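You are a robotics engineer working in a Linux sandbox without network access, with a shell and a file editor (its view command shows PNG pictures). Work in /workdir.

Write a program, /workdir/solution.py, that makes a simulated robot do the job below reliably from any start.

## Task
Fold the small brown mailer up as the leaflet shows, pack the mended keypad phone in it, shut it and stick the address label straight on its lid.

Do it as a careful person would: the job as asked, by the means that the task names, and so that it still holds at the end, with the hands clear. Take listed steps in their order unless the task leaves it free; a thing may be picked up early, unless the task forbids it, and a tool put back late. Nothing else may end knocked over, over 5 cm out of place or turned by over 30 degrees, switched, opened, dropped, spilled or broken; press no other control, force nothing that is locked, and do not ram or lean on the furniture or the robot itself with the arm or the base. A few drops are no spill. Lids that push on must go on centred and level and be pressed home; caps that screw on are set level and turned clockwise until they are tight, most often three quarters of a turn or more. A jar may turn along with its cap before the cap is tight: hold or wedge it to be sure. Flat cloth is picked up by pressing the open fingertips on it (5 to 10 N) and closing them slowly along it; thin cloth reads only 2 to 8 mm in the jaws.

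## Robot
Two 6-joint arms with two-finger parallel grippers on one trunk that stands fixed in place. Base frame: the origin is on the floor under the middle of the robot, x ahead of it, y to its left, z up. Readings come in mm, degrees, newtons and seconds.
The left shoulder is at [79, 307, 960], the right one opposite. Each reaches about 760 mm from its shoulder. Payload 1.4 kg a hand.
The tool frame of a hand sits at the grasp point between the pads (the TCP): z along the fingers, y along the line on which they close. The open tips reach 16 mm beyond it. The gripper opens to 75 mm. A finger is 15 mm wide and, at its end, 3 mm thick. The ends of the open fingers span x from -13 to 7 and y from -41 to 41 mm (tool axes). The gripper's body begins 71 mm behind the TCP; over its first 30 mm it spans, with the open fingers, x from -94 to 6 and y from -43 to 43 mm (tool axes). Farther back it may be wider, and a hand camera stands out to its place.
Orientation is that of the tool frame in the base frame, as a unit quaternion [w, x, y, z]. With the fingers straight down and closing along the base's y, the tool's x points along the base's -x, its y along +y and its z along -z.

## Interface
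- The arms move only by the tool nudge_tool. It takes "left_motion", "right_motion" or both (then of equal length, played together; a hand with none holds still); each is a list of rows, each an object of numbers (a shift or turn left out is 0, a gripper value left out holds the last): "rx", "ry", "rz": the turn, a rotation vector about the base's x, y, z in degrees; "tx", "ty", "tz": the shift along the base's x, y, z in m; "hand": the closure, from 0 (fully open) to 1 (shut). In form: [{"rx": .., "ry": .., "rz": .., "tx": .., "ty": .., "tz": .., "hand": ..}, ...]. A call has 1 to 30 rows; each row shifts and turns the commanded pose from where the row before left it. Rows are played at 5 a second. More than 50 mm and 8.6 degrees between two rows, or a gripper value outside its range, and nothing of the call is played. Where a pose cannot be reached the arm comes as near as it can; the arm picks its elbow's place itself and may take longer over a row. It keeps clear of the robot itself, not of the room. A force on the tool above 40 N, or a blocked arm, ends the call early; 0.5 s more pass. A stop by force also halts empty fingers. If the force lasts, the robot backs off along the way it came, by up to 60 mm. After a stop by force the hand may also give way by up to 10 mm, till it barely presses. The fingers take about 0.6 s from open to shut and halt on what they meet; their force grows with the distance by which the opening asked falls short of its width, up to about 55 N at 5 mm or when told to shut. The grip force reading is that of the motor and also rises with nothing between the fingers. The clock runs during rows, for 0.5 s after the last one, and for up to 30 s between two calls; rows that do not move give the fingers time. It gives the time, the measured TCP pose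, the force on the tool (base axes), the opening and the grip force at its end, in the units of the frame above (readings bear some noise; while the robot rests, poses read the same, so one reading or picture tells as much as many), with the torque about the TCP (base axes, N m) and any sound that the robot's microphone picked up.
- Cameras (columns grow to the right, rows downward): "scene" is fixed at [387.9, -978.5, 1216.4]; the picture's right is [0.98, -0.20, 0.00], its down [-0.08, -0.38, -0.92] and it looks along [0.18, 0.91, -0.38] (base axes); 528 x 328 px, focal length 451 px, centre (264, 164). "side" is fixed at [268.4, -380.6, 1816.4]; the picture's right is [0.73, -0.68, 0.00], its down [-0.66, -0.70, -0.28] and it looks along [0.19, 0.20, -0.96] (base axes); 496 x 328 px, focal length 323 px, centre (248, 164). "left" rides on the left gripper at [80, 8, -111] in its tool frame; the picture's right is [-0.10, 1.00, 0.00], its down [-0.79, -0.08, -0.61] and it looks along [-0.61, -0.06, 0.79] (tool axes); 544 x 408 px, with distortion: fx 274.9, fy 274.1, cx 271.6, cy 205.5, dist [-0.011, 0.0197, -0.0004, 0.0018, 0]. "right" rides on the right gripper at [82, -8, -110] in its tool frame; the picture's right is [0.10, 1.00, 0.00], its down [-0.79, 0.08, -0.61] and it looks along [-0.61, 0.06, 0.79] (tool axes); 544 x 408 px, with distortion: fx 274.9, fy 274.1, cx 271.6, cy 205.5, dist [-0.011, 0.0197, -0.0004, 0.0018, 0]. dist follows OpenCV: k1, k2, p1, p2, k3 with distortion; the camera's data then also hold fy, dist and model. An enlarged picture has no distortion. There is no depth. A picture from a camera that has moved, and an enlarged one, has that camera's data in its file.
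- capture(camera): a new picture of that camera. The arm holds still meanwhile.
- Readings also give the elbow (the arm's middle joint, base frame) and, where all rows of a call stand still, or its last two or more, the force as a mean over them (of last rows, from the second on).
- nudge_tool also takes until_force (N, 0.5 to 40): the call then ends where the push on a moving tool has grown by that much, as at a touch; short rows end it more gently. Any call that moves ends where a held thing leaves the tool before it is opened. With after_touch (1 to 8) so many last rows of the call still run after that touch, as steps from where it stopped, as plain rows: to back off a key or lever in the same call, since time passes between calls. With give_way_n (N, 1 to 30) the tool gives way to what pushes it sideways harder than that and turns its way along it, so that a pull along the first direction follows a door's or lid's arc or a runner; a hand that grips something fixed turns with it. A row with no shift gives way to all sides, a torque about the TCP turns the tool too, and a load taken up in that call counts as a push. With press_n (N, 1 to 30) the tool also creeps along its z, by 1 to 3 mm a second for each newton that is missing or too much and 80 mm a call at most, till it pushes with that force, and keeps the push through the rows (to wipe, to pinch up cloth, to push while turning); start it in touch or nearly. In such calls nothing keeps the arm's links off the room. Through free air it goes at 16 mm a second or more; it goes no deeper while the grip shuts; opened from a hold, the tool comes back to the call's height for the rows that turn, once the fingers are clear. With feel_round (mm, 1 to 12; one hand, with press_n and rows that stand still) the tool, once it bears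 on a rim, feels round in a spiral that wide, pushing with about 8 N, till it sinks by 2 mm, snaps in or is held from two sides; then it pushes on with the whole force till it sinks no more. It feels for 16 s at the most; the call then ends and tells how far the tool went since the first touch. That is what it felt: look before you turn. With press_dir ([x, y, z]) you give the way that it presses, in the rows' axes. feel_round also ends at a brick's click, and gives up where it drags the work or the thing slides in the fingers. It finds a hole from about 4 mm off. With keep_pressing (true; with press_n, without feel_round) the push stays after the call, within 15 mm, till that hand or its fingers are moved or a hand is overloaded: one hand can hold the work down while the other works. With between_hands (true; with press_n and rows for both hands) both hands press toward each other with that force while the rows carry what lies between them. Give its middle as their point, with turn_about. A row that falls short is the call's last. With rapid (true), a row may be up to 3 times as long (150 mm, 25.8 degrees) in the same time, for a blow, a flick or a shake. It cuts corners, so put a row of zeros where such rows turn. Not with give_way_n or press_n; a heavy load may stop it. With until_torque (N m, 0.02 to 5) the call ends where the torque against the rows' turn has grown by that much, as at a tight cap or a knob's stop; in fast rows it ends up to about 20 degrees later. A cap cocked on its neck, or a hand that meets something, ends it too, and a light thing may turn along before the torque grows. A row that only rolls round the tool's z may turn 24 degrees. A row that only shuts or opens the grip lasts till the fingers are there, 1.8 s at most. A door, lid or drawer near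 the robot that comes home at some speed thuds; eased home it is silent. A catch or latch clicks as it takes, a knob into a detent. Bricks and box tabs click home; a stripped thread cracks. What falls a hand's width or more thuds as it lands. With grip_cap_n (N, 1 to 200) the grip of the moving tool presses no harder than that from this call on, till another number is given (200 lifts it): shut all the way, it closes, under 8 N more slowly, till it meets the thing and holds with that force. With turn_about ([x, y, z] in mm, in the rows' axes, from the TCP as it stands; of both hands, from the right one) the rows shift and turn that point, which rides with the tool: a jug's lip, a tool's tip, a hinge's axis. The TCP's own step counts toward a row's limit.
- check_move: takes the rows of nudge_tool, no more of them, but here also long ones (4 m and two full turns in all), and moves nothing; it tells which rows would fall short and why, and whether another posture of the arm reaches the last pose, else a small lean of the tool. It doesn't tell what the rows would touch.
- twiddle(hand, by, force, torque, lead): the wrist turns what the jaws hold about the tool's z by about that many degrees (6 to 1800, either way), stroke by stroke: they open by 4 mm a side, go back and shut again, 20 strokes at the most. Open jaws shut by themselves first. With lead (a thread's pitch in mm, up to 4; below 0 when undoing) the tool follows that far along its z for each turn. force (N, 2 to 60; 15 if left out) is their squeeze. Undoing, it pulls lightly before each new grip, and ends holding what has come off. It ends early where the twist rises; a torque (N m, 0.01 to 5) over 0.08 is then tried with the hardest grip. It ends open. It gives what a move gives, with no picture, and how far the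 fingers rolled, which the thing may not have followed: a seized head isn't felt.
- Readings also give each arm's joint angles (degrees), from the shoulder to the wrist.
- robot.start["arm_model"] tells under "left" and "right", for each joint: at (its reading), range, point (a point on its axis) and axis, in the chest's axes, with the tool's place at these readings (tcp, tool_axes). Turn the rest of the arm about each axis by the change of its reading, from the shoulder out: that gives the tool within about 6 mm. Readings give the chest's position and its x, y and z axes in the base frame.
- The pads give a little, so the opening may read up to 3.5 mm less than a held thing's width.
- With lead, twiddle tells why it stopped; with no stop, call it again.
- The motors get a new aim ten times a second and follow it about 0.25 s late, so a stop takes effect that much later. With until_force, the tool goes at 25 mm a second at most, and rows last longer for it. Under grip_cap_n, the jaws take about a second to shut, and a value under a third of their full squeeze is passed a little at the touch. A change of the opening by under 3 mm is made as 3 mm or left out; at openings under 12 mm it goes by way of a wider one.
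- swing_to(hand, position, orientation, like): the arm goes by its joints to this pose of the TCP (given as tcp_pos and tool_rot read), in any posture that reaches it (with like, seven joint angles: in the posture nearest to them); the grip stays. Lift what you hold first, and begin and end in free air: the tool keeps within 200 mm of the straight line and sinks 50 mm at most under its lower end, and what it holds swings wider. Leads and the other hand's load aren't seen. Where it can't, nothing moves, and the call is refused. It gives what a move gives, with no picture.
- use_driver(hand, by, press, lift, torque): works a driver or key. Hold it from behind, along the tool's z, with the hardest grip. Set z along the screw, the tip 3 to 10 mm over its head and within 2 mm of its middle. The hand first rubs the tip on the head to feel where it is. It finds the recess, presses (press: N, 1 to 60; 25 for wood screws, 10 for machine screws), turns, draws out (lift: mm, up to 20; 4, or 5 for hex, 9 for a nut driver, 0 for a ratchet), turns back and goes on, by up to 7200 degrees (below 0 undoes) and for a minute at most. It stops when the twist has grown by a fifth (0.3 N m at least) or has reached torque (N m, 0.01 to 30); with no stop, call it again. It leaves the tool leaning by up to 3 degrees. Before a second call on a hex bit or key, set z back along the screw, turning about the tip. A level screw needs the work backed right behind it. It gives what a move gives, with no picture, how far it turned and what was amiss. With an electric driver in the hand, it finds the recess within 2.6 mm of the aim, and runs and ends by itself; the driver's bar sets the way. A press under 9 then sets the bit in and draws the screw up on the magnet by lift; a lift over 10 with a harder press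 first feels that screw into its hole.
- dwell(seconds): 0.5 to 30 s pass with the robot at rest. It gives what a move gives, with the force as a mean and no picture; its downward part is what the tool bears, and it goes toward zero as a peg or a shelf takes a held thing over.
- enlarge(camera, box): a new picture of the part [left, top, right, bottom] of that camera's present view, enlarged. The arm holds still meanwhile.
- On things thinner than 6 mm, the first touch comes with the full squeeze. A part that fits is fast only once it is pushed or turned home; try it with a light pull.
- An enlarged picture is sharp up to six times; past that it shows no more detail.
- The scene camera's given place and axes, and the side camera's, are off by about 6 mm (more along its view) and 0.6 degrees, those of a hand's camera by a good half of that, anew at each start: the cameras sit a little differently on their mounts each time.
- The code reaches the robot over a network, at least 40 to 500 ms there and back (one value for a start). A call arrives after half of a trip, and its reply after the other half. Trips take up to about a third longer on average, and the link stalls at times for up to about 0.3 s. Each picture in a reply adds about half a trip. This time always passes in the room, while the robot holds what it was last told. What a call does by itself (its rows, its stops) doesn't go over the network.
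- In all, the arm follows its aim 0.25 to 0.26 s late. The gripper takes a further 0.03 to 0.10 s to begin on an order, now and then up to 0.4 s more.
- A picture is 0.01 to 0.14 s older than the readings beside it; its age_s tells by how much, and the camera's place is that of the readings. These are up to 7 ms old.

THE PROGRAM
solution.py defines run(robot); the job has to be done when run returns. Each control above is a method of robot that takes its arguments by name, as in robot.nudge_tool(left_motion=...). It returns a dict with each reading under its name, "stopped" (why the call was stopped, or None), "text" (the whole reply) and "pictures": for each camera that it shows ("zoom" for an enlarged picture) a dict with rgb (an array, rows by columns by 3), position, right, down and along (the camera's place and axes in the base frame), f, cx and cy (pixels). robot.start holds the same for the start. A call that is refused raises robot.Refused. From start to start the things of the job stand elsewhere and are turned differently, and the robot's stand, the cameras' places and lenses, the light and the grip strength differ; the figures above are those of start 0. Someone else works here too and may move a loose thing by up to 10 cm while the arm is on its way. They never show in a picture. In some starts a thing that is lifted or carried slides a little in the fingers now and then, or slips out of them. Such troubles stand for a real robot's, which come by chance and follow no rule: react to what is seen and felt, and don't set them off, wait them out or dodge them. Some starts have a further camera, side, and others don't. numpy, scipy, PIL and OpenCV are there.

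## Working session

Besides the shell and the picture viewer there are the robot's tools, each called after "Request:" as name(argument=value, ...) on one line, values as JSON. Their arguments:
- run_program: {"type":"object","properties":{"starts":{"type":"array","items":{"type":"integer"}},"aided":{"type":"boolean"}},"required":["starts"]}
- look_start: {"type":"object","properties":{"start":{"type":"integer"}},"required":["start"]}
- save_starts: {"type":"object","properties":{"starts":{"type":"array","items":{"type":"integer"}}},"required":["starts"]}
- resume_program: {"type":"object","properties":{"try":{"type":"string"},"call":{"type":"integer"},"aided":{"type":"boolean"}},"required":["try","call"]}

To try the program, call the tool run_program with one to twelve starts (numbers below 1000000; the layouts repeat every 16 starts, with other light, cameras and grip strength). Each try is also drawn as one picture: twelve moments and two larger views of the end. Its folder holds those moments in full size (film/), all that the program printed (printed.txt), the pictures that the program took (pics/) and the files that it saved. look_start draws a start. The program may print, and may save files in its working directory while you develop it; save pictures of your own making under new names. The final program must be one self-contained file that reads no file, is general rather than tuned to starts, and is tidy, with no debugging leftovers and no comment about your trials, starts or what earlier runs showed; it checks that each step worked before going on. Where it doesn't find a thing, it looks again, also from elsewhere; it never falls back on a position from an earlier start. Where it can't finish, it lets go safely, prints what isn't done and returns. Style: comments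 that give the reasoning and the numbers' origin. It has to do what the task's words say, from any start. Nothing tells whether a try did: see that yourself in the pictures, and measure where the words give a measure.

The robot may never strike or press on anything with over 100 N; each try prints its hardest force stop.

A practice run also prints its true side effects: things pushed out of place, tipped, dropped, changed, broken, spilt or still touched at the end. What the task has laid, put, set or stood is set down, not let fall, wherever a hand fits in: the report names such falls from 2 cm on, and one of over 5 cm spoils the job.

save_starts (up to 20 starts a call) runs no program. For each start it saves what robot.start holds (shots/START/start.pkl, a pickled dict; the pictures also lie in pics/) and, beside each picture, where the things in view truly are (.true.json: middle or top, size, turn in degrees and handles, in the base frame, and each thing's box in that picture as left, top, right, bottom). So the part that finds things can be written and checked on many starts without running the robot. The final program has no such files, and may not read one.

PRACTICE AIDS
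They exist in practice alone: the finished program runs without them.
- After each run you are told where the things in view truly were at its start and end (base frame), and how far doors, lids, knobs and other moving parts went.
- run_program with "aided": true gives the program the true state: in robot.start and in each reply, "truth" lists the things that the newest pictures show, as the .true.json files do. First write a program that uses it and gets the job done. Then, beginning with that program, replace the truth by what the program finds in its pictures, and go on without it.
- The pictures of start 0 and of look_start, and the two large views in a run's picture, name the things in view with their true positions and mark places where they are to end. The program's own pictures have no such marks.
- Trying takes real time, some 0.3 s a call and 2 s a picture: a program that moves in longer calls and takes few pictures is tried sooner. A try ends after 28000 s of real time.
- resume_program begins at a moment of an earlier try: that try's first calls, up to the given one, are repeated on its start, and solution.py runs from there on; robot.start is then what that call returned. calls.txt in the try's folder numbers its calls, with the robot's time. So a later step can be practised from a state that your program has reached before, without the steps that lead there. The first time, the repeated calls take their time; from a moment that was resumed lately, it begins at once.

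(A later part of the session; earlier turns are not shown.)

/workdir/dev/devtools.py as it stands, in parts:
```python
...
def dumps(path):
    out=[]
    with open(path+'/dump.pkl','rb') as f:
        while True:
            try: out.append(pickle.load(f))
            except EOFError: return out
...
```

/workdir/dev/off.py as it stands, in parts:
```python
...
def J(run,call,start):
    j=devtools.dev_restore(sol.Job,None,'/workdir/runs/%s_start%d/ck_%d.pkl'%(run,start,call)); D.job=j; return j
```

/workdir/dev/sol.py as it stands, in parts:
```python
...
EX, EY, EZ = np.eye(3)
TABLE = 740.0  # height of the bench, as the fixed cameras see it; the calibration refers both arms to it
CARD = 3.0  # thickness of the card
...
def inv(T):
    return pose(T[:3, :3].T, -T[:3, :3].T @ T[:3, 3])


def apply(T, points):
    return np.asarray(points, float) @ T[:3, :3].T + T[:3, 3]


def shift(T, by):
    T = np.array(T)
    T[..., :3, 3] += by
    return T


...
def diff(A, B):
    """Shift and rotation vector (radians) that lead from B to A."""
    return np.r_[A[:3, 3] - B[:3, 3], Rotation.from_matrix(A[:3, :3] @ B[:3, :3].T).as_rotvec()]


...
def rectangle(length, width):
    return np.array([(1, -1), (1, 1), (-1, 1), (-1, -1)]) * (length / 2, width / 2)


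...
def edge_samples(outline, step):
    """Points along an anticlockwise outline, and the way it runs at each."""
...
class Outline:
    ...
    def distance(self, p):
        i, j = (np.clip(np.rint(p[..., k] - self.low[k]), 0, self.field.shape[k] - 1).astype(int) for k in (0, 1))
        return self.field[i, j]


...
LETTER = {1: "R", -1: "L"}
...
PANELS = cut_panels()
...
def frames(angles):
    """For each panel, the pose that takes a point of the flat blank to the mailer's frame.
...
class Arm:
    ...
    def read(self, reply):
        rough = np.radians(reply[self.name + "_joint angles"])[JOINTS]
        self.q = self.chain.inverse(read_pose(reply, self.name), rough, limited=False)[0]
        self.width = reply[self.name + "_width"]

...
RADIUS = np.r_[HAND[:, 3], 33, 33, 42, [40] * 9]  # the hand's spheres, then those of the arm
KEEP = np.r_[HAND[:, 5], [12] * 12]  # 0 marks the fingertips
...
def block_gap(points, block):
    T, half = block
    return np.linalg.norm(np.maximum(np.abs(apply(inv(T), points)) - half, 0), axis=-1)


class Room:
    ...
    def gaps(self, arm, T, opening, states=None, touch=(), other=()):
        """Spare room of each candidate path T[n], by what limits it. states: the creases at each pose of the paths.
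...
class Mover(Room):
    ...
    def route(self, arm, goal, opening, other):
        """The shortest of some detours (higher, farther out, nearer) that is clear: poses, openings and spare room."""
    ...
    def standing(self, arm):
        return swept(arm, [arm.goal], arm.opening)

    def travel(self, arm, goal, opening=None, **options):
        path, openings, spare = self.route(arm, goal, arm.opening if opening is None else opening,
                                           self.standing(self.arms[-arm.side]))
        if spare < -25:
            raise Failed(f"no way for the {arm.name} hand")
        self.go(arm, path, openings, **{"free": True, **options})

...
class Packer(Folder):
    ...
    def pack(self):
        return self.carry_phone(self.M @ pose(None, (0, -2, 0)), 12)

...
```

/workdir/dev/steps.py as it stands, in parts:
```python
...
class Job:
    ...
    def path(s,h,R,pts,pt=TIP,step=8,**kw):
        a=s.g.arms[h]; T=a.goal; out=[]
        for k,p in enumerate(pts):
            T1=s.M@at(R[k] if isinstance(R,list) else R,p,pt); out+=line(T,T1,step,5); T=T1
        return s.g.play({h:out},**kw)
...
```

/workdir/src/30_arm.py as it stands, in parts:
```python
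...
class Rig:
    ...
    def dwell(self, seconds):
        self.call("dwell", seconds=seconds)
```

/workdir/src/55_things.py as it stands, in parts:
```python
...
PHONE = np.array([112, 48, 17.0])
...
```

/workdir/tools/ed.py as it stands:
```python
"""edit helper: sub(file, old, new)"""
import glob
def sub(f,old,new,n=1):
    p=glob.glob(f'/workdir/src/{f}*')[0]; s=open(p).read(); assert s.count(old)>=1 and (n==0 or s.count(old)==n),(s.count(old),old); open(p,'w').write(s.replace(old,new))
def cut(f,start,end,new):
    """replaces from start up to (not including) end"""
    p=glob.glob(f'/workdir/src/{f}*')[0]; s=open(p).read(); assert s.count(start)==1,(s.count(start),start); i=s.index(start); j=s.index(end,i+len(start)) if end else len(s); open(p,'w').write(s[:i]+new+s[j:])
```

Request:
run_program(starts=[17,21,24,27,31], aided=true)

```text
start 17: the program ran to its end; ended at 1228 s after 725 calls; force stops 1, the hardest at 40 N; side effects: none; picture: runs/077_start17/film.png
truly, at the start (base frame, mm): small brown mailer middle [451.0, -70.0, 741.0], turned -163.0 degrees; mended keypad phone middle [386.0, 216.0, 748.0], turned 10.0 degrees; small brown mailer inside top [452.0, -74.0, 743.0], turned -163.0 degrees; address label middle [596.0, -310.0, 815.0], turned -122.0 degrees; small brown mailer right front ear middle [320.0, -30.0, 741.0], turned to -0.0 degrees (shut 90.0, open 0.0); small brown mailer front wall middle [428.0, 4.0, 741.0], turned to 0.0 degrees (shut 90.0, open 0.0); small brown mailer right outer wall middle [339.0, -105.0, 741.0], turned to -0.0 degrees (shut 90.0, open 0.0); small brown mailer right wall top middle [312.0, -113.0, 741.0], turned to -0.0 degrees (shut 90.0, open 0.0); small brown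 mailer left front ear middle [537.0, 36.0, 741.0], turned to -0.0 degrees (shut 90.0, open 0.0); small brown mailer right inner wall middle [287.0, -120.0, 741.0], turned to -0.0 degrees (shut 90.0, open 0.0); small brown mailer left outer wall middle [563.0, -36.0, 741.0], turned to -0.0 degrees (shut 90.0, open 0.0); small brown mailer right back ear middle [365.0, -177.0, 741.0], turned to 0.0 degrees (shut 90.0, open 0.0); small brown mailer back wall middle [474.0, -145.0, 741.0], turned to -0.0 degrees (shut 90.0, open 0.0); small brown mailer left wall top middle [590.0, -28.0, 741.0], turned to 0.0 degrees (shut 90.0, open 0.0); small brown mailer right lid wing middle [402.0, -248.0, 741.0], turned to 0.0 degrees (shut 90.0, open 0.0); small brown mailer left inner wall middle [615.0, -21.0, 741.0], turned to 0.0 degrees (shut 90.0, open 0.0)
truly, at the end (base frame, mm): small brown mailer middle [419.0, 13.0, 741.0], turned -88.0 degrees; small brown mailer inside top [423.0, 13.0, 743.0], turned -88.0 degrees; address label middle [596.0, -310.0, 815.0], turned -122.0 degrees; small brown mailer left wall top middle [415.0, 103.0, 789.0], turned to 93.6 degrees (shut 90.0, open 0.0); small brown mailer left front ear middle [384.0, 102.0, 764.0], turned to 89.4 degrees (shut 90.0, open 0.0); small brown mailer right wall top middle [423.0, -77.0, 790.0], turned to 77.4 degrees (shut 90.0, open 0.0); small brown mailer left outer wall middle [415.0, 107.0, 766.0], turned to 89.4 degrees (shut 90.0, open 0.0); small brown mailer right front ear middle [392.0, -78.0, 764.0], turned to 89.5 degrees (shut 90.0, open 0.0); small brown mailer left inner wall middle [415.0, 99.0, 766.0], turned to 85.6 degrees (shut 90.0, open 0.0); small brown mailer left lid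 wing middle [415.0, 95.0, 770.0], turned to 88.6 degrees (shut 90.0, open 0.0); small brown mailer right outer wall middle [423.0, -80.0, 766.0], turned to 89.6 degrees (shut 90.0, open 0.0); small brown mailer left back ear middle [445.0, 104.0, 764.0], turned to 89.5 degrees (shut 90.0, open 0.0); small brown mailer right inner wall middle [423.0, -73.0, 767.0], turned to 101.5 degrees (shut 90.0, open 0.0); small brown mailer right lid wing middle [422.0, -69.0, 770.0], turned to 88.7 degrees (shut 90.0, open 0.0); small brown mailer right back ear middle [453.0, -76.0, 764.0], turned to 89.5 degrees (shut 90.0, open 0.0); label feeder middle [628.0, -330.0, 777.0], turned -122.0 degrees
truly, parts that move: small brown mailer right front ear turns from 90 (shut) to 0 (open) degrees: -0 at the start, -6.4 to 139.1 on the way, 89.5 at the end; small brown mailer front wall turns from 90 (shut) to 0 (open) degrees: 0 at the start, -0.2 to 137.6 on the way, 89.3 at the end; small brown mailer right outer wall turns from 90 (shut) to 0 (open) degrees: -0 at the start, -0.2 to 90.7 on the way, 89.6 at the end; small brown mailer right wall top turns from 90 (shut) to 0 (open) degrees: -0 at the start, -0.2 to 79.5 on the way, 77.4 at the end; small brown mailer left front ear turns from 90 (shut) to 0 (open) degrees: -0 at the start, -6.4 to 146.3 on the way, 89.4 at the end; small brown mailer right inner wall turns from 90 (shut) to 0 (open) degrees: -0 at the start, -0.3 to 131.2 on the way, 101.5 at the end; small brown mailer left outer wall turns from 90 (shut) to 0 (open) degrees: -0 at the start, -0.1 to 90.7 on the way, 89.4 at the end; small brown mailer right back ear turns from 90 (shut) to 0 (open) degrees: 0 at the start, 0 to 142.7 on the way, 89.5 at the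 end

start 21: the program ran to its end; ended at 1216 s after 620 calls; force stops 0; side effects: none; picture: runs/077_start21/film.png
truly, at the start (base frame, mm): small brown mailer middle [496.0, -34.0, 741.0], turned -54.0 degrees; mended keypad phone middle [360.0, 221.0, 748.0], turned 146.0 degrees; small brown mailer inside top [500.0, -32.0, 743.0], turned -54.0 degrees; address label middle [480.0, -381.0, 815.0], turned -72.0 degrees; small brown mailer left front ear middle [368.0, 12.0, 741.0], turned to -0.0 degrees (shut 90.0, open 0.0); small brown mailer left inner wall middle [395.0, 104.0, 741.0], turned to 0.0 degrees (shut 90.0, open 0.0); small brown mailer left wall top middle [411.0, 83.0, 741.0], turned to 0.0 degrees (shut 90.0, open 0.0); small brown mailer left outer wall middle [427.0, 61.0, 741.0], turned to 0.0 degrees (shut 90.0, open 0.0); label feeder middle [516.0, -370.0, 777.0], turned -72.0 degrees; small brown mailer front wall middle [434.0, -80.0, 741.0], turned to 0.0 degrees (shut 90.0, open 0.0); small brown mailer left back ear middle [491.0, 103.0, 741.0], turned to 0.0 degrees (shut 90.0, open 0.0); small brown mailer back wall middle [559.0, 12.0, 741.0], turned to -0.0 degrees (shut 90.0, open 0.0); small brown mailer left lid wing middle [564.0, 138.0, 741.0], turned to 0.0 degrees (shut 90.0, open 0.0); small brown mailer right front ear middle [501.0, -171.0, 741.0], turned to -0.0 degrees (shut 90.0, open 0.0); small brown mailer lid middle [621.0, 57.0, 741.0], turned to -0.0 degrees (shut 90.0, open 0.0); small brown mailer right outer wall middle [566.0, -129.0, 741.0], turned to 0.0 degrees (shut 90.0, open 0.0)
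truly, at the end (base frame, mm): small brown mailer middle [399.0, -4.0, 741.0], turned -87.0 degrees; small brown mailer inside top [403.0, -3.0, 743.0], turned -87.0 degrees; address label middle [401.0, -25.0, 789.0], turned -91.0 degrees; label feeder middle [516.0, -370.0, 777.0], turned -72.0 degrees; small brown mailer left wall top middle [394.0, 87.0, 790.0], turned to 78.8 degrees (shut 90.0, open 0.0); small brown mailer right wall top middle [403.0, -94.0, 790.0], turned to 80.3 degrees (shut 90.0, open 0.0); small brown mailer left front ear middle [363.0, 85.0, 765.0], turned to 89.5 degrees (shut 90.0, open 0.0); small brown mailer left outer wall middle [394.0, 90.0, 766.0], turned to 89.5 degrees (shut 90.0, open 0.0); small brown mailer right front ear middle [372.0, -95.0, 765.0], turned to 89.5 degrees (shut 90.0, open 0.0); small brown mailer left inner wall middle [395.0, 83.0, 767.0], turned to 100.1 degrees (shut 90.0, open 0.0); small brown mailer left lid wing middle [395.0, 79.0, 770.0], turned to 88.7 degrees (shut 90.0, open 0.0); small brown mailer right outer wall middle [403.0, -97.0, 766.0], turned to 89.5 degrees (shut 90.0, open 0.0); small brown mailer right inner wall middle [403.0, -90.0, 767.0], turned to 98.7 degrees (shut 90.0, open 0.0); small brown mailer left back ear middle [425.0, 88.0, 764.0], turned to 89.5 degrees (shut 90.0, open 0.0); small brown mailer right lid wing middle [403.0, -86.0, 770.0], turned to 88.7 degrees (shut 90.0, open 0.0); small brown mailer right back ear middle [433.0, -92.0, 764.0], turned to 89.5 degrees (shut 90.0, open 0.0)
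truly, parts that move: small brown mailer left front ear turns from 90 (shut) to 0 (open) degrees: -0 at the start, -7.2 to 152.2 on the way, 89.5 at the end; small brown mailer left inner wall turns from 90 (shut) to 0 (open) degrees: 0 at the start, -0.1 to 117.9 on the way, 100.1 at the end; small brown mailer left wall top turns from 90 (shut) to 0 (open) degrees: 0 at the start, 0 to 80.7 on the way, 78.8 at the end; small brown mailer left outer wall turns from 90 (shut) to 0 (open) degrees: 0 at the start, -0.1 to 92.9 on the way, 89.5 at the end; small brown mailer front wall turns from 90 (shut) to 0 (open) degrees: 0 at the start, 0 to 138 on the way, 89.1 at the end; small brown mailer left back ear turns from 90 (shut) to 0 (open) degrees: 0 at the start, 0 to 147.9 on the way, 89.5 at the end; small brown mailer back wall turns from 90 (shut) to 0 (open) degrees: -0 at the start, -0 to 130.8 on the way, 91.4 at the end; small brown mailer left lid wing turns from 90 (shut) to 0 (open) degrees: 0 at the start, -5.7 to 141.9 on the way, 88.7 at the end

start 24: the program ran to its end; ended at 1307 s after 670 calls; force stops 1, the hardest at 40 N; side effects: none; picture: runs/077_start24/film.png
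truly, at the start (base frame, mm): small brown mailer middle [485.0, 104.0, 741.0], turned -99.0 degrees; mended keypad phone middle [435.0, 325.0, 748.0], turned -157.0 degrees; small brown mailer inside top [489.0, 104.0, 743.0], turned -99.0 degrees; address label middle [470.0, -283.0, 815.0], turned -109.0 degrees; label feeder middle [506.0, -295.0, 777.0], turned -109.0 degrees; small brown mailer left front ear middle [426.0, 228.0, 741.0], turned to -0.0 degrees (shut 90.0, open 0.0); small brown mailer left inner wall middle [511.0, 274.0, 741.0], turned to 0.0 degrees (shut 90.0, open 0.0); small brown mailer left wall top middle [507.0, 247.0, 741.0], turned to 0.0 degrees (shut 90.0, open 0.0); small brown mailer left outer wall middle [503.0, 220.0, 741.0], turned to 0.0 degrees (shut 90.0, open 0.0)
truly, at the end (base frame, mm): small brown mailer middle [415.0, 4.0, 741.0], turned -85.0 degrees; mended keypad phone middle [413.0, 4.0, 751.0], turned 96.0 degrees; small brown mailer inside top [419.0, 4.0, 743.0], turned -85.0 degrees; address label middle [418.0, -16.0, 789.0], turned -86.0 degrees; label feeder middle [506.0, -295.0, 777.0], turned -109.0 degrees; small brown mailer left wall top middle [407.0, 94.0, 790.0], turned to 77.6 degrees (shut 90.0, open 0.0); small brown mailer left front ear middle [376.0, 91.0, 765.0], turned to 89.5 degrees (shut 90.0, open 0.0); small brown mailer right wall top middle [423.0, -86.0, 790.0], turned to 80.3 degrees (shut 90.0, open 0.0); small brown mailer left outer wall middle [407.0, 97.0, 766.0], turned to 89.6 degrees (shut 90.0, open 0.0); small brown mailer right front ear middle [392.0, -89.0, 765.0], turned to 89.5 degrees (shut 90.0, open 0.0); small brown mailer left inner wall middle [407.0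, 90.0, 767.0], turned to 101.4 degrees (shut 90.0, open 0.0); small brown mailer left lid wing middle [407.0, 86.0, 770.0], turned to 88.7 degrees (shut 90.0, open 0.0); small brown mailer right outer wall middle [423.0, -89.0, 766.0], turned to 89.5 degrees (shut 90.0, open 0.0); small brown mailer left back ear middle [437.0, 96.0, 764.0], turned to 89.5 degrees (shut 90.0, open 0.0); small brown mailer right inner wall middle [423.0, -82.0, 767.0], turned to 98.8 degrees (shut 90.0, open 0.0); small brown mailer right lid wing middle [422.0, -78.0, 770.0], turned to 88.7 degrees (shut 90.0, open 0.0)
truly, parts that move: small brown mailer left front ear turns from 90 (shut) to 0 (open) degrees: -0 at the start, -16.1 to 146 on the way, 89.5 at the end; small brown mailer left inner wall turns from 90 (shut) to 0 (open) degrees: 0 at the start, -0.1 to 127.2 on the way, 101.4 at the end; small brown mailer left wall top turns from 90 (shut) to 0 (open) degrees: 0 at the start, 0 to 79.5 on the way, 77.6 at the end; small brown mailer left outer wall turns from 90 (shut) to 0 (open) degrees: 0 at the start, -0.1 to 90.6 on the way, 89.6 at the end; small brown mailer front wall turns from 90 (shut) to 0 (open) degrees: 0 at the start, 0 to 141.8 on the way, 89.1 at the end; small brown mailer right inner wall turns from 90 (shut) to 0 (open) degrees: 0 at the start, -0.2 to 100.7 on the way, 98.8 at the end; small brown mailer right front ear turns from 90 (shut) to 0 (open) degrees: -0 at the start, -16.1 to 144.6 on the way, 89.5 at the end; small brown mailer right wall top turns from 90 (shut) to 0 (open) degrees: 0 at the start, 0 to 99.2 on the way, 80.3 at the end

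start 27: the program ran to its end; ended at 1254 s after 628 calls; force stops 0; side effects: none; picture: runs/077_start27/film.png
truly, at the start (base frame, mm): small brown mailer middle [429.0, 67.0, 741.0], turned -172.0 degrees; mended keypad phone middle [463.0, 317.0, 748.0], turned 137.0 degrees; small brown mailer inside top [430.0, 63.0, 743.0], turned -172.0 degrees; address label middle [558.0, -243.0, 815.0], turned -70.0 degrees; small brown mailer right front ear middle [306.0, 127.0, 741.0], turned to -0.0 degrees (shut 90.0, open 0.0); small brown mailer front wall middle [419.0, 144.0, 741.0], turned to 0.0 degrees (shut 90.0, open 0.0); small brown mailer right outer wall middle [313.0, 51.0, 741.0], turned to -0.0 degrees (shut 90.0, open 0.0); small brown mailer right wall top middle [286.0, 47.0, 741.0], turned to -0.0 degrees (shut 90.0, open 0.0); small brown mailer right inner wall middle [259.0, 43.0, 741.0], turned to -0.0 degrees (shut 90.0, open 0.0); small brown mailer left front ear middle [531.0, 158.0, 741.0], turned to -0.0 degrees (shut 90.0, open 0.0); small brown mailer right back ear middle [327.0, -25.0, 741.0], turned to 0.0 degrees (shut 90.0, open 0.0); small brown mailer back wall middle [440.0, -11.0, 741.0], turned to -0.0 degrees (shut 90.0, open 0.0); small brown mailer left outer wall middle [545.0, 82.0, 741.0], turned to -0.0 degrees (shut 90.0, open 0.0); small brown mailer left wall top middle [573.0, 86.0, 741.0], turned to 0.0 degrees (shut 90.0, open 0.0); small brown mailer left inner wall middle [599.0, 90.0, 741.0], turned to 0.0 degrees (shut 90.0, open 0.0); small brown mailer left back ear middle [552.0, 6.0, 741.0], turned to 0.0 degrees (shut 90.0, open 0.0)
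truly, at the end (base frame, mm): small brown mailer middle [396.0, 5.0, 741.0], turned -91.0 degrees; mended keypad phone middle [392.0, 4.0, 751.0], turned 90.0 degrees; small brown mailer inside top [400.0, 5.0, 743.0], turned -91.0 degrees; address label middle [397.0, -13.0, 789.0], turned -90.0 degrees; small brown mailer left wall top middle [397.0, 95.0, 790.0], turned to 78.6 degrees (shut 90.0, open 0.0); small brown mailer right wall top middle [395.0, -85.0, 790.0], turned to 82.0 degrees (shut 90.0, open 0.0); small brown mailer left front ear middle [366.0, 96.0, 765.0], turned to 89.5 degrees (shut 90.0, open 0.0); small brown mailer right front ear middle [364.0, -85.0, 765.0], turned to 89.5 degrees (shut 90.0, open 0.0); small brown mailer left outer wall middle [397.0, 99.0, 766.0], turned to 89.5 degrees (shut 90.0, open 0.0); small brown mailer right outer wall middle [395.0, -88.0, 766.0], turned to 89.5 degrees (shut 90.0, open 0.0); small brown mailer left inner wall middle [397.0, 92.0, 767.0], turned to 100.4 degrees (shut 90.0, open 0.0); small brown mailer left lid wing middle [397.0, 88.0, 770.0], turned to 88.7 degrees (shut 90.0, open 0.0); small brown mailer right inner wall middle [395.0, -81.0, 767.0], turned to 97.0 degrees (shut 90.0, open 0.0); small brown mailer right lid wing middle [395.0, -77.0, 770.0], turned to 88.7 degrees (shut 90.0, open 0.0); small brown mailer left back ear middle [427.0, 95.0, 764.0], turned to 89.5 degrees (shut 90.0, open 0.0); small brown mailer right back ear middle [426.0, -85.0, 764.0], turned to 89.5 degrees (shut 90.0, open 0.0)
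truly, parts that move: small brown mailer right front ear turns from 90 (shut) to 0 (open) degrees: -0 at the start, -1.9 to 145.9 on the way, 89.5 at the end; small brown mailer front wall turns from 90 (shut) to 0 (open) degrees: 0 at the start, 0 to 135.3 on the way, 89.1 at the end; small brown mailer right outer wall turns from 90 (shut) to 0 (open) degrees: -0 at the start, -0.1 to 90.8 on the way, 89.5 at the end; small brown mailer right wall top turns from 90 (shut) to 0 (open) degrees: -0 at the start, -0 to 89.8 on the way, 82 at the end; small brown mailer right inner wall turns from 90 (shut) to 0 (open) degrees: -0 at the start, -0.1 to 102.7 on the way, 97 at the end; small brown mailer left front ear turns from 90 (shut) to 0 (open) degrees: -0 at the start, -1.9 to 151.2 on the way, 89.5 at the end; small brown mailer right back ear turns from 90 (shut) to 0 (open) degrees: 0 at the start, -1.7 to 142 on the way, 89.5 at the end; small brown mailer back wall turns from 90 (shut) to 0 (open) degrees: -0 at the start, -0 to 127.9 on the way, 91.4 at the end

start 31: the program ran to its end; ended at 1353 s after 701 calls; force stops 0; side effects: none; picture: runs/077_start31/film.png
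truly, at the start (base frame, mm): small brown mailer middle [423.0, 124.0, 741.0], turned -49.0 degrees; mended keypad phone middle [396.0, 320.0, 748.0], turned 30.0 degrees; small brown mailer inside top [426.0, 127.0, 743.0], turned -49.0 degrees; address label middle [458.0, -235.0, 815.0], turned -91.0 degrees; small brown mailer left wall top middle [327.0, 233.0, 741.0], turned to 0.0 degrees (shut 90.0, open 0.0); small brown mailer left outer wall middle [345.0, 213.0, 741.0], turned to -0.0 degrees (shut 90.0, open 0.0); small brown mailer left inner wall middle [309.0, 253.0, 741.0], turned to 0.0 degrees (shut 90.0, open 0.0); small brown mailer left front ear middle [290.0, 159.0, 741.0], turned to -0.0 degrees (shut 90.0, open 0.0); small brown mailer left back ear middle [405.0, 260.0, 741.0], turned to 0.0 degrees (shut 90.0, open 0.0); small brown mailer front wall middle [364.0, 73.0, 741.0], turned to 0.0 degrees (shut 90.0, open 0.0); small brown mailer back wall middle [481.0, 176.0, 741.0], turned to -0.0 degrees (shut 90.0, open 0.0); small brown mailer left lid wing middle [474.0, 302.0, 741.0], turned to 0.0 degrees (shut 90.0, open 0.0); small brown mailer lid middle [538.0, 227.0, 741.0], turned to -0.0 degrees (shut 90.0, open 0.0); small brown mailer right front ear middle [440.0, -11.0, 741.0], turned to -0.0 degrees (shut 90.0, open 0.0); small brown mailer right outer wall middle [500.0, 36.0, 741.0], turned to -0.0 degrees (shut 90.0, open 0.0); small brown mailer right back ear middle [555.0, 90.0, 741.0], turned to 0.0 degrees (shut 90.0, open 0.0)
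truly, at the end (base frame, mm): small brown mailer middle [405.0, 87.0, 741.0], turned -80.0 degrees; mended keypad phone middle [489.0, 102.0, 748.0], turned -80.0 degrees; address label middle [408.0, 72.0, 789.0], turned -80.0 degrees; label feeder middle [496.0, -236.0, 777.0], turned -91.0 degrees; small brown mailer left wall top middle [389.0, 175.0, 790.0], turned to 78.1 degrees (shut 90.0, open 0.0); small brown mailer left outer wall middle [388.0, 179.0, 766.0], turned to 89.5 degrees (shut 90.0, open 0.0); small brown mailer left front ear middle [358.0, 170.0, 765.0], turned to 89.5 degrees (shut 90.0, open 0.0); small brown mailer left inner wall middle [389.0, 172.0, 767.0], turned to 100.8 degrees (shut 90.0, open 0.0); small brown mailer left lid wing middle [390.0, 168.0, 770.0], turned to 88.7 degrees (shut 90.0, open 0.0); small brown mailer left back ear middle [418.0, 181.0, 764.0], turned to 89.5 degrees (shut 90.0, open 0.0); small brown mailer lid middle [405.0, 87.0, 787.0], turned to 91.2 degrees (shut 90.0, open 0.0); small brown mailer right wall top middle [421.0, -2.0, 790.0], turned to 82.5 degrees (shut 90.0, open 0.0); small brown mailer right front ear middle [391.0, -8.0, 765.0], turned to 89.5 degrees (shut 90.0, open 0.0); small brown mailer front wall middle [351.0, 77.0, 765.0], turned to 89.2 degrees (shut 90.0, open 0.0); small brown mailer right outer wall middle [422.0, -5.0, 766.0], turned to 89.5 degrees (shut 90.0, open 0.0); small brown mailer tuck flap middle [354.0, 77.0, 764.0], turned to 88.3 degrees (shut 90.0, open 0.0)
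truly, parts that move: small brown mailer left wall top turns from 90 (shut) to 0 (open) degrees: 0 at the start, 0 to 80 on the way, 78.1 at the end; small brown mailer left outer wall turns from 90 (shut) to 0 (open) degrees: -0 at the start, -0.1 to 90.7 on the way, 89.5 at the end; small brown mailer left inner wall turns from 90 (shut) to 0 (open) degrees: 0 at the start, -0.1 to 128.3 on the way, 100.8 at the end; small brown mailer left front ear turns from 90 (shut) to 0 (open) degrees: -0 at the start, -16.9 to 146.3 on the way, 89.5 at the end; small brown mailer left back ear turns from 90 (shut) to 0 (open) degrees: 0 at the start, 0 to 144.3 on the way, 89.5 at the end; small brown mailer front wall turns from 90 (shut) to 0 (open) degrees: 0 at the start, 0 to 142.2 on the way, 89.2 at the end; small brown mailer back wall turns from 90 (shut) to 0 (open) degrees: -0 at the start, -0 to 128.8 on the way, 91.3 at the end; small brown mailer left lid wing turns from 90 (shut) to 0 (open) degrees: 0 at the start, -3.6 to 143.2 on the way, 88.7 at the end
```

```bash
cd /workdir; for S in 17 31; do echo == $S; python3 tools/log.py 077 $S | grep -v "plan viewpoint" | grep -v "^@[0-9]* pinch [A-Za-z]*: ([-0-9 .]*) [A-Za-z]*=[0-9]*$" | cut -c1-250; done
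```

```text
== 17
 bench 274.0 292.0 [742 -141.4 -86 ] phone [380 213.2 10.1] label [602.6 -318.1 -122 ];
@45 pinch Lin: station [441.6 -73.4 -163.5] inf -> (0.0, ([410, 10, -88])) 1; move phone [309 235 60]; phone lies [-3.2 2 -0.4]; (442 -73 -163.) 
@62 pinch Lin: station [441.6 -73.4 -163.5] inf -> (0.0, ([410, 10, -88])) 1; no place for the phone 0 0; way 21; (473 57 -119.) 
@78 pinch Lin: station [472.7 57.4 -119.5] 31.0 -> (0.0, ([410, 10, -88])) 1; no place for the phone 0 0; way 20; (447 43 -110.) 
@93 pinch Lin: station [446.6 42.6 -110.5] 19.0 -> (0.0, ([410, 10, -88])) 1; no place for the phone 0 0; way 33; (417 19 -94.) 
@136 pinch Rin: !limit at 40 N; FAILED stopped in row 3 (right hand): the force on the tool passed its limit at 40 N (the readings are from af; (417 5 -94.) 
@232 lift_front: (434 16 -93.) front=39
@251 prop_back: (435 10 -91.) back=42 front=30
@274 raise_back: (433 6 -92.) back=71
@294 raise_front: (433 6 -91.) front=81
@317 fold_ear 1 back: (433 6 -91.) Rbear=84
@335 fold_ear 1 front: (433 6 -91.) Rfear=82 front=75
@354 fold_ear -1 back: (432 6 -91.) Lbear=84
@372 fold_ear -1 front: (432 6 -91.) Lfear=86
@391 lift_side -1: move phone [324 220 60]; phone lies [0.9 0.5 -0 ]; (432 6 -91.) 
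@408 lift_side -1: (432 6 -91.) Lout=41
@434 roll_side -1: !click; (425 6 -93.) Lbear=89 Lfear=89 Lin=101 Lout=90 Ltop=78 Rbear=79 Rfear=78 back=89 front=87
@474 lift_side 1: (425 6 -93.) Rfear=82 Rout=42
@500 roll_side 1: !left the tool; !click; (425 7 -93.) Rfear=90 Rin=101 Rout=90 Rtop=78 back=92 front=92
@545 pack: phone lies [-2.6 -2 178.8]; (422 7 -94.) 
@562 fold_wing 1: (422 7 -94.) Rwing=85
@580 fold_wing -1: (427 8 -89.) Lwing=80
@598 fold_tuck: (434 10 -90.) tuck=52
@616 shut_lid: !left the tool; (413 10 -87.) Lin=86 Ltop=94 Lwing=88 Rwing=88 lid=72 tuck=101
@664 shut_lid: (410 10 -88.) front=89 lid=91 tuck=90
@707 stick_label: close-up [-21.1 7.1 13.9 0 0 -0.5]; FAILED the label is not where it was; (410 10 -88.) 
@716 stick_label: close-up [-21.2 5.9 14.1 0 0 -0.5]; FAILED the label is not where it was; (410 10 -88.)  END #725 t1228 wall1470 cpu45;
== 31
 bench 278.0 396.0 [738.3 -60.5 -100 ] phone [397.3 317.8 29.6] label [451.8 -238.3 -91.1];
@45 pinch Lin: station [423.7 122.5 -48.8] 27.0 -> (0.0, ([410, 40, -85])) 1; move phone [373 355 0]; phone lies [0.9 0.4 0.6]; (423 123 -48.) 
@62 pinch Lin: station [422.7 122.5 -47.8] 23.0 -> (0.0, ([410, 40, -85])) 1; way 25; (415 48 -79.) 
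@161 lift_front: (417 56 -79.) front=40
@180 prop_back: (420 45 -79.) back=38 front=30
@203 raise_back: (419 41 -80.) back=71
@223 raise_front: (419 41 -80.) Lfear=-5 Rfear=-5 front=84
@247 fold_ear 1 back: plan right feeder -31; station [419 40.5 -79.8] inf -> ((6.0), ([410, 100, -79])) 14; move phone [598 340 120]; phone lies [-2.1 -2.3 -179.7]; (419 41 -80.) 
@264 fold_ear 1 back: plan right feeder -31; station [419 40.5 -79.8] inf -> ((6.0), ([410, 100, -79])) 14; no place for the phone 1 0; way 28; (410 94 -79.) 
@275 fold_ear 1 back: (410 94 -79.) Rbear=86
@293 fold_ear 1 front: (410 94 -79.) Rfear=84 front=79
@312 fold_ear -1 back: (410 94 -79.) Lbear=85
@330 fold_ear -1 front: (410 94 -79.) Lfear=86
@349 lift_side -1: (410 94 -79.) Lout=39
@375 roll_side -1: !left the tool; !click; (406 92 -80.) Lbear=90 Lfear=90 Lin=101 Lout=90 Ltop=78 back=89 front=88
@413 lift_side 1: plan right feeder -16; plan right label -27; plan right tuck -11; station [405.8 92.5 -79.8] inf -> ((6.018504251546631), ([390, 10, -100])) 14; way 21; (390 14 -99.) 
@424 lift_side 1: (390 16 -98.) Rout=42
@451 roll_side 1: !meet the other arm; (377 4 -99.) Rin=39 Rout=60 Rtop=58 back=92
@496 roll_side 1: plan right feeder -14; station [377.2 4.3 -98.8] 8.0 -> ((2.0), ([410, 70, -82])) 2; way 41; (413 65 -82.) 
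@507 roll_side 1: !left the tool; !click; (413 64 -82.) Rbear=90 Rfear=90 Rin=96 Rout=90 Rtop=82 back=89 front=91
@543 pack: route left tuck -11 carry_phone; phone lies [1.1 1.2 -0.1]; (303 -9 -80.) 
@560 fold_wing 1: plan plan_rail left reach -26; station [303.2 -9 -79.8] inf -> ((2.0), ([410, 70, -82])) 2; way 21; (407 73 -81.) 
@571 fold_wing 1: (404 73 -82.) Rwing=83
@589 fold_wing -1: plan plan_rail right feeder -26; plan left reach -17; (402 79 -81.) Lwing=86
@607 fold_tuck: (405 82 -80.) tuck=53
@625 shut_lid: (408 86 -80.) Lwing=89 Rwing=89 lid=91 tuck=90
@664 stick_label: close-up [7.5 0.9 -6.5 0 0 0.4]; in hand [2.9 -0.6 0.4 0.1 -0.6 -3 ] 0.92; (406 85 -80.)  END #701 t1352 wall1637 cpu84;
```

```bash
cd /workdir; for S in 21 24 27; do echo == $S; python3 tools/log.py 077 $S | grep -v "plan viewpoint" | grep -v "^@[0-9]* pinch [A-Za-z]*: ([-0-9 .]*) [A-Za-z]*=[0-9]*$" | grep "station\|FAIL\|limit\|leant\|meet\|wing\|tuck\|label\|route" | cut -c1-220; done; for S in 17 21 24 27 31; do grep -h -A1 "press lag" runs/077_start$S/verbose.txt | grep -o "press lag \[.*\]\|back=[0-9]*\|front=[0-9]*" | tr '\n' ' '; grep -c "^>> pinch" runs/077_start$S/log.txt; done; python3 tools/log.py 077 17 616 616 v | grep -v "plan " | cut -c1-420; grep "  label" runs/077_start17/verbose.txt
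```

```text
== 21
 bench 286.0 308.0 [722.2 -9.2 -98 ] phone [359.5 228.5 -34 ] label [492.3 -373.9 -71.9];
@45 pinch Lin: station [500.7 -24.8 -52.7] inf -> (0.0, ([410, 10, -88])) 1; move phone [336 265 30]; phone lies [-3.3 -2.5 0 ]; (501 -25 -53.) 
@62 pinch Lin: station [500.7 -24.8 -52.7] inf -> (0.0, ([410, 10, -88])) 1; no place for the phone -6 0; way 20; (423 0 -81.) 
@419 roll_side 1: station [431.1 2.6 -80.7] inf -> (0.0, ([410, 10, -88])) 1; no place for the phone -6 0; way 64; (412 5 -89.) 
@490 fold_wing 1: (411 4 -89.) Rwing=84
@508 fold_wing -1: (409 6 -88.) Lwing=85 front=90
@526 fold_tuck: (411 6 -88.) lid=-4 tuck=55
@544 shut_lid: (404 4 -87.) Lwing=89 Rwing=89 lid=91 tuck=90
@583 stick_label: close-up [-3.7 0.1 0.9 0 0 0.7]; in hand [3.5 2.4 0.4 -1.2 -0.5 -1.9] 0.83; (403 3 -86.)  END #620 t1216 wall1462 cpu43;
== 24
 bench 330.0 408.0 [810 -1.4 -86 ] phone [431.7 334.1 23.6] label [480.7 -277.5 -108.3];
@45 pinch Lin: station [484.3 112.6 -97.7] 27.0 -> ((0.6666666666666666), ([430, 10, -88])) 1; move phone [425 370 0]; phone lies [-3.2 0.1 0.4]; (484 113 -98.) 
@62 pinch Lin: station [484.3 112.6 -97.7] 27.0 -> ((0.6666666666666666), ([430, 10, -88])) 1; way 31; (443 30 -90.) 
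@133 pinch Rin: station [443.5 13.7 -88.7] 7.0 -> ((0.6666666666666666), ([430, 10, -88])) 1; way 32; (443 13 -89.) Rin=18
@194 prop_back: !limit at 40 N; (445 6 -89.) back=42 front=31
@266 fold_ear 1 back: plan right feeder -17; plan right label -17; plan right reach -11; station [439.8 2.6 -88.7] inf -> ((4.413666234542205), ([430, 70, -82])) 14; way 29; (430 65 -82.) 
@422 lift_side 1: plan right feeder -23; plan right tuck -15; plan right reach -11; (424 64 -83.) Rfear=86 Rout=42
@491 pack: !left the tool; FAILED the phone is not in the hand; (425 64 -82.) 
@525 fold_wing 1: plan right reach -13; station [424.4 63.3 -82.7] inf -> ((0.6666666666666666), ([430, 10, -88])) 1; way 35; (428 13 -88.) 
@536 fold_wing 1: (430 8 -87.) Rwing=86
@554 fold_wing -1: (430 10 -86.) Lwing=84
@572 fold_tuck: (433 10 -86.) tuck=53
@590 shut_lid: !left the tool; (418 11 -84.) Lwing=89 Rwing=89 lid=91 tuck=90
@634 stick_label: close-up [-5.4 1.5 5.8 0 0 0.4]; in hand [0 -0.6 2.4 -0.3 0 -0.2] 0.84; (417 11 -84.)  END #670 t1307 wall1576 cpu64;
== 27
 bench 278.0 392.0 [730 60.7 -92 ] phone [469.2 311.6 -44.1] label [546.5 -250.8 -71.6];
@45 pinch Lin: station [431.1 60.5 -173.1] inf -> (0.0, ([410, 10, -88])) 1; way 22; (419 43 -112.) 
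@61 pinch Lin: station [418.7 42.8 -112.1] 17.0 -> (0.0, ([410, 10, -88])) 1; way 32; (414 19 -94.) 
@259 fold_ear 1 back: plan right feeder -9; station [430 4.6 -90.1] 10.0 -> (0.0, ([410, 10, -88])) 1; way 39; (411 10 -87.) 
@498 fold_wing 1: (397 0 -93.) Rwing=84
@516 fold_wing -1: (399 0 -93.) Lwing=85
@534 fold_tuck: (402 0 -93.) lid=-3 tuck=54
@552 shut_lid: (398 -1 -91.) Lwing=89 Rwing=89 lid=91 tuck=90
@591 stick_label: close-up [7.3 -1.1 -7.1 0 0 0.3]; in hand [3.2 0.8 1.6 -0.6 0.9 -0.2] 0.84; (397 -1 -92.)  END #628 t1254 wall1537 cpu44;
press lag [-0.9 -0.1  2.8] back=83 front=86 13
press lag [-2.3  3.1  9.2] back=83 front=80 8
press lag [-4.2 -1.6  7.9] back=86 front=84 9
press lag [-4.4 -4.6  5.6] back=87 front=81 9
press lag [-3.5  0.4  7.1] back=88 front=83 8
@616 shut_lid:
  guide 2.0:F0,-2 e-2,-0 w-0 | 3.0:F-0,-2 e-1,-4 w-0 | 4.0:F-0,-3 e7,-5 w-1 | 4.0:F0,-3 e5,-4 w-1 | 5.0:F1,-4 e-3,-9 w-2 | 5.0:F1,-5 e-3,5 w-1 | 5.0:F1,-4 e-3,4 w-1
  ~ guided 443 13 -90. Rbear=90 lid=20 tuck=135 !left the tool;
  ~ swung 428 17 -90. Rbear=90 lid=27 tuck=140
  follow 26>23.9(2.6N e5 p4) 35>26.3(4.0N e11 p9) 35>27.9(6.0N e7 p12) 35>27.9(7.7N e6 p12) 35>28.7(9.3N e6 p12) 44>35.9(10.0N e10 p9) 44>36.7(10.0N e9 p11) 44>49.5(10.0N e-8 p7) 53>59(8.0N e-11 p13) 62>63(6.0N e-2 p4)
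  ~ followed 420 18 -89. Lin=86 Ltop=94 Lwing=88 Rwing=88 lid=79 tuck=152
  ~ home 1 428 13 -88. Lin=86 Ltop=94 Lwing=88 Rwing=88 lid=64 tuck=152
  ~ home 2 431 11 -87. Lin=86 Ltop=94 Lwing=88 Rwing=88 lid=62 tuck=140
  ~ home 3 431 11 -87. Lin=86 Ltop=94 Lwing=88 Rwing=88 lid=65 tuck=127
  ~ home 4 423 13 -87. Lin=86 Ltop=94 Lwing=88 Rwing=88 lid=86 tuck=98
  ~ home 5 423 13 -87. Lin=86 Ltop=94 Lwing=88 Rwing=88 front=89 lid=86 tuck=96
  ~ home 6 423 13 -87. Ltop=94 Lwing=88 Rwing=88 front=89 lid=86 tuck=93
  => (413 10 -87.) Lin=86 Ltop=94 Lwing=88 Rwing=88 lid=72 tuck=101
  label [ 602.6 -318.1 -122.   802.5] 0.8 0.85 2
  label [ 581.5 -310.9 -122.5  816.4] 0.83 0.94 1
  label [ 581.4 -312.1 -122.6  816.6] 0.83 0.94 1
```

```bash
cd /workdir; python3 tools/log.py 077 31 543 543 v | cut -c1-200 | awk '!s[$0]++' | grep -v viewpoint; python3 tools/log.py 077 24 491 491 v | cut -c1-200 | awk '!s[$0]++'| grep -v viewpoint; grep "note#" runs/077_start24/verbose.txt | grep -A0 "note#\(49\|50\)" | cut -c1-250; for S in 21 24 27 31; do grep -A14 "^>> shut_lid" runs/077_start$S/verbose.txt | grep "~" | grep -o "lid=[0-9]* tuck=[0-9]*" | sed 's/lid=//; s/ tuck=/,/' | tr '\n' ' '; grep -A14 "^>> shut_lid" runs/077_start$S/verbose.txt | grep " follow "; done; python3 - <<'E'
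exec(open('/workdir/dev/devtools.py').read())
for tag,call,a,truth in dumps('/workdir/runs/077_start24'):
    if 480<call<530: print(call,truth['mended keypad phone'])
E
```

```text
@543 pack:
  plan carry_phone left [-7 4 0] front 0 reach 0 tuck 2
  phone close-up [-2.5 -1.2 -179.8]
  route left tuck -11 carry_phone
  ~ set down 310 -8 -78. 
  phone lies [1.1 1.2 -0.1]
  => (303 -9 -80.) 
@491 pack:
  plan carry_phone left [-7 4 0] front 1 Rwing 2 tuck 2
  phone close-up [-0.1 -0.6 180 ] !left the tool;
  FAILED the phone is not in the hand
  => (425 64 -82.) 
  note#496 stopped in row 5 (left hand): the held thing left the tool; the commanded pose is now the measured one
13,134 25,139 78,136 74,130 74,108 76,100 83,96 91,89 91,88   follow 26>26.3(2.6N e1 p5) 35>34.3(3.0N e2 p5) 44>45.5(3.7N e-1 p7) 53>57.4(3.4N e-6 p8) 62>65.4(1.7N e-6 p6)
11,136 15,145 75,147 68,143 65,132 71,102 82,97 91,92 91,91   follow 26>22.4(2.6N e7 p3) 35>35.9(4.5N e1 p7) 44>47.9(4.6N e-4 p10) 53>56.6(3.5N e-5 p11) 62>63.8(2.3N e-4 p10)
15,128 19,141 75,138 73,130 74,108 75,100 82,96 91,88 91,88   follow 26>23.2(2.6N e5 p5) 35>33.5(4.4N e4 p5) 44>51.1(5.6N e-9 p13) 53>58.2(3.2N e-9 p11) 62>64.6(1.0N e-4 p5)
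17,126 29,134 78,127 78,111 80,98 82,97 88,91 91,88 91,88   follow 26>25.5(2.6N e3 p5) 35>35.1(4.1N e2 p7) 44>45.5(5.0N e-1 p8) 53>57.4(4.8N e-7 p11) 62>61.4(2.3N e1 p5)
490 {'name': 'mended keypad phone', 'centre': [426.0, 363.0, 748.0], 'size': [112.0, 48.0, 17.0], 'yaw': 179.0, 'tilt': 0, 'foot_top_z': [740.0, 757.0], 'call': 490}
507 {'name': 'mended keypad phone', 'centre': [438.0, 364.0, 748.0], 'size': [112.0, 48.0, 17.0], 'yaw': 178.0, 'tilt': 0, 'foot_top_z': [740.0, 757.0], 'call': 507}
524 {'name': 'mended keypad phone', 'centre': [421.0, 55.0, 751.0], 'size': [112.0, 48.0, 17.0], 'yaw': 97.0, 'tilt': 0, 'foot_top_z': [743.0, 760.0], 'call': 524}
```

```bash
cd /workdir; cat dev/off.py; cat > /tmp/t.py <<'E'
exec(open('/workdir/dev/off.py').read())
j=J('077',543,31); arm=j.arms[-1]
g=j.pack(); next(g); L=g.gi_frame.f_locals; take,put=L['take'],L['put']
arm.goal=shift(take,70*EZ); arm.opening=0; del j.blocks['phone']
old=j.spare
def spare(arm,T,w,**k):
    G=j.gaps(arm,T,w,**k); S=np.min(list(G.values()),0)
    if len(S)>1: print([(min(G,key=lambda n:G[n][i]),int(S[i])) for i in range(len(S))])
    return S
j.spare=spare; p=j.route(arm,shift(put,70*EZ),0,j.standing(j.arms[1])); print(np.array(p[0])[::2,:3,3])
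E
python3 /tmp/t.py
```

```text
"""offline helpers: J(run,call,start) restores a checkpoint; logs go to stdout"""
import sys,os,types; sys.path.insert(0,'/workdir/dev'); os.makedirs('/tmp/off',exist_ok=True); os.chdir('/tmp/off')
import devtools; from devtools import D
def _log(*a,verbose=False):
    if not D.quiet: print(*a)
devtools.dev_log=_log
import sol; from sol import *; sol.dev_log=_log; D.dry=True
def J(run,call,start):
    j=devtools.dev_restore(sol.Job,None,'/workdir/runs/%s_start%d/ck_%d.pkl'%(run,start,call)); D.job=j; return j
  plan carry_phone left [-7  4  0] front 0 reach 0 tuck 2
[('tuck', -33), ('tuck', -24), ('tuck', -35), ('tuck', -21), ('tuck', -36), ('tuck', -21), ('tuck', -33), ('tuck', -24), ('tuck', -35), ('tuck', -21), ('tuck', -36), ('tuck', -21), ('tuck', -13), ('tuck', -11), ('tuck', -12), ('tuck', -13), ('tuck', -13), ('tuck', -10), ('reach', -19), ('reach', -19), ('reach', -20), ('reach', -19), ('reach', -20), ('reach', -19), ('reach', -36), ('reach', -36), ('reach', -36), ('reach', -36), ('reach', -36), ('reach', -36)]Traceback (most recent call last):
  File "/tmp/t.py", line 10, in <module>
    j.spare=spare; p=j.route(arm,shift(put,70*EZ),0,j.standing(j.arms[1])); print(np.array(p[0])[::2,:3,3])
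                     ~~~~~~~^^^^^^^^^^^^^^^^^^^^^^^^^^^^^^^^^^^^^^^^^^^^^^
  File "/workdir/dev/sol.py", line 732, in route
    dev_route(self, arm, samples[k:k + 1], sampled_widths, other, spare[k])  #DEV
    ~~~~~~~~~^^^^^^^^^^^^^^^^^^^^^^^^^^^^^^^^^^^^^^^^^^^^^^^^^^^^^^^^^^^^^^
  File "/workdir/dev/devtools.py", line 47, in dev_route
    g=job.gaps(arm,T,w,other=other); k=min(g,key=lambda k:g[k][0]); dev_log('  route',arm.name,k,int(g[k][0]),sys._getframe(3).f_code.co_name,verbose=spare>-10)
                                                                                                              ~~~~~~~~~~~~~^^^
ValueError: call stack is not deep enough
```

```bash
cd /workdir; sed -n 68,96p src/30_arm.py; cat > /tmp/e.py <<'E'
import sys; sys.path.insert(0,'/workdir/tools')
from ed import sub,cut
sub('45','''            routes += [(start, a, (a + b) / 2 - (near, arm.side * out, 0, 0, 0, 0), b, end)
                       for out in (0, 80, 160) for near in (0, 90)]
''','''            routes += [(start, a, a + (b - a) * np.repeat([0.5, turn], 3) - (near, arm.side * out, 0, 0, 0, 0), b, end)
                       for turn in (0.5, 0, 1) for out in (0, 80, 160) for near in (0, 80, 150)]
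''')
sub('45','''        lengths = np.linalg.norm(np.diff(routes[:len(spare), :, :3], axis=1), axis=-1).sum(1)
''','''        lengths = np.linalg.norm(np.diff(routes[:len(spare)], axis=1), axis=-1).sum(1)
''')
sub('40','''        need = RADIUS + KEEP
        gaps = {"reach": (margin - 6).min(-1) * 1.5, "bench": (centres[..., 2] - TABLE - need)[..., KEEP > 0].min((1, 2))}
''','''        need = RADIUS + KEEP
        gaps = {"reach": (margin - 6).min(-1) * 1.5, "bench": (centres[..., 2] - TABLE - need)[..., KEEP > 0].min((1, 2))}
        if arm.cargo is not None:
            points = arm.cargo @ np.swapaxes(T[..., :3, :3], -1, -2) + T[..., None, :3, 3]
            gaps["cargo"] = np.min([gap for _, gap in self.card_gaps(points, self.angles)]
                                   + [block_gap(points, block) for block in self.blocks.values()], 0).min((1, 2)) - 10
''')
cut('40','''            for name, F in frames(angles).items():
                if F[2, 2] > 0.999''','''                gap = np.where(KEEP == 0''','''            for name, gap in self.card_gaps(points, angles):
                gap = gap - need
''')
sub('40','''    def gaps(self, arm''','''    def card_gaps(self, points, angles):
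        """The distances from points to each panel that does not lie on the bench."""
        for name, F in frames(angles).items():
            if F[2, 2] < 0.999 or abs(F[2, 3]) > CARD:
                p = apply(inv(self.M @ F), points)
                yield name, np.hypot(np.maximum(PANELS[name].outline.distance(p), 0),
                                     np.maximum(np.abs(p[..., 2] + CARD / 2) - CARD / 2, 0))

    def gaps(self, arm''')
sub('85','''        self.travel(arm, shift(put, 70 * EZ), free=False)
''','''        arm.cargo = apply(inv(put) @ target, edge_samples(rectangle(*PHONE[:2]), 20)[0])
        try:
            self.travel(arm, shift(put, 70 * EZ), free=False)
        finally:
            arm.cargo = None
''')
sub('85','110, 0, 7, 30, 0), (20, 124,','107, 0, 7, 30, 0), (20, 119,')
sub('85','last=142, rest=85','last=146, rest=86')
sub('85','5 if name == "tuck" else 28','5 if name == "tuck" else 15')
sub('85','self.rig.dwell(28)','self.rig.dwell(15)')
sub('90','''                if a[LETTER[side] + "wing"] < 68:
                    yield "fold_wing", (side,), 3
''','''                if a[LETTER[side] + "wing"] < 82:  # it would land on the side wall
                    yield "fold_wing", (side,), 2 if a[LETTER[side] + "wing"] > 70 else 4
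''')
sub('55','[20, 20, 10, 2])','[20, 20, 10, 3 if len(views) == 1 and near else 0.01])')
E
python3 /tmp/e.py; grep -n "near else" src/55_things.py
```

```text
            now, J = self.jacobian(q)
            error, J = diff(T, now) * weights, J * weights[:, None]
            if np.abs(error).max() < 0.01:
                break
            step = np.linalg.solve(J.T @ J + 10 * np.eye(6), J.T @ error)
            q = q + step * min(1, 0.4 / np.abs(step).max())
            q = np.clip(q, *self.limits.T) if limited else q
        return q, np.linalg.norm(error)


class Arm:
    """One soft arm: where its tool truly is, and what to command so that it gets somewhere and pushes there.

    A joint stops short of its command by its friction, and gives way to a load like a spring. Both are added to
    the commands beforehand, which makes the arm exact in free air and lets it press with a chosen force.
    """

    def __init__(self, side, start):
        self.side, self.name = side, HANDS[side]
        self.chain = Chain(start["arm_model"][self.name], np.round(start["chest position"], -1))
        self.read(start)
        self.command_q = self.q.copy()
        self.nominal_mount = inv(read_pose(start, self.name)) @ camera_pose(start["pictures"][self.name])
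        self.offset, self.friction = np.zeros(6), FRICTION.copy()
        self.doubt = np.tile(np.diag([0.15, 0.3]) ** 2 * RAD ** 2, (6, 1, 1))  # of offset and friction
        self.opening, self.load, self.travelled = OPEN, np.zeros(9), np.zeros(6)
        self.calibrate(np.eye(18)[16] * SHOULDER_TILT)
        self.restart(start)

124:    x, share = fit_label(views, lambda x: level(*x), [*xy_yaw(rough), top], [20, 20, 10, 3 if len(views) == 1 and near else 0.01])
```

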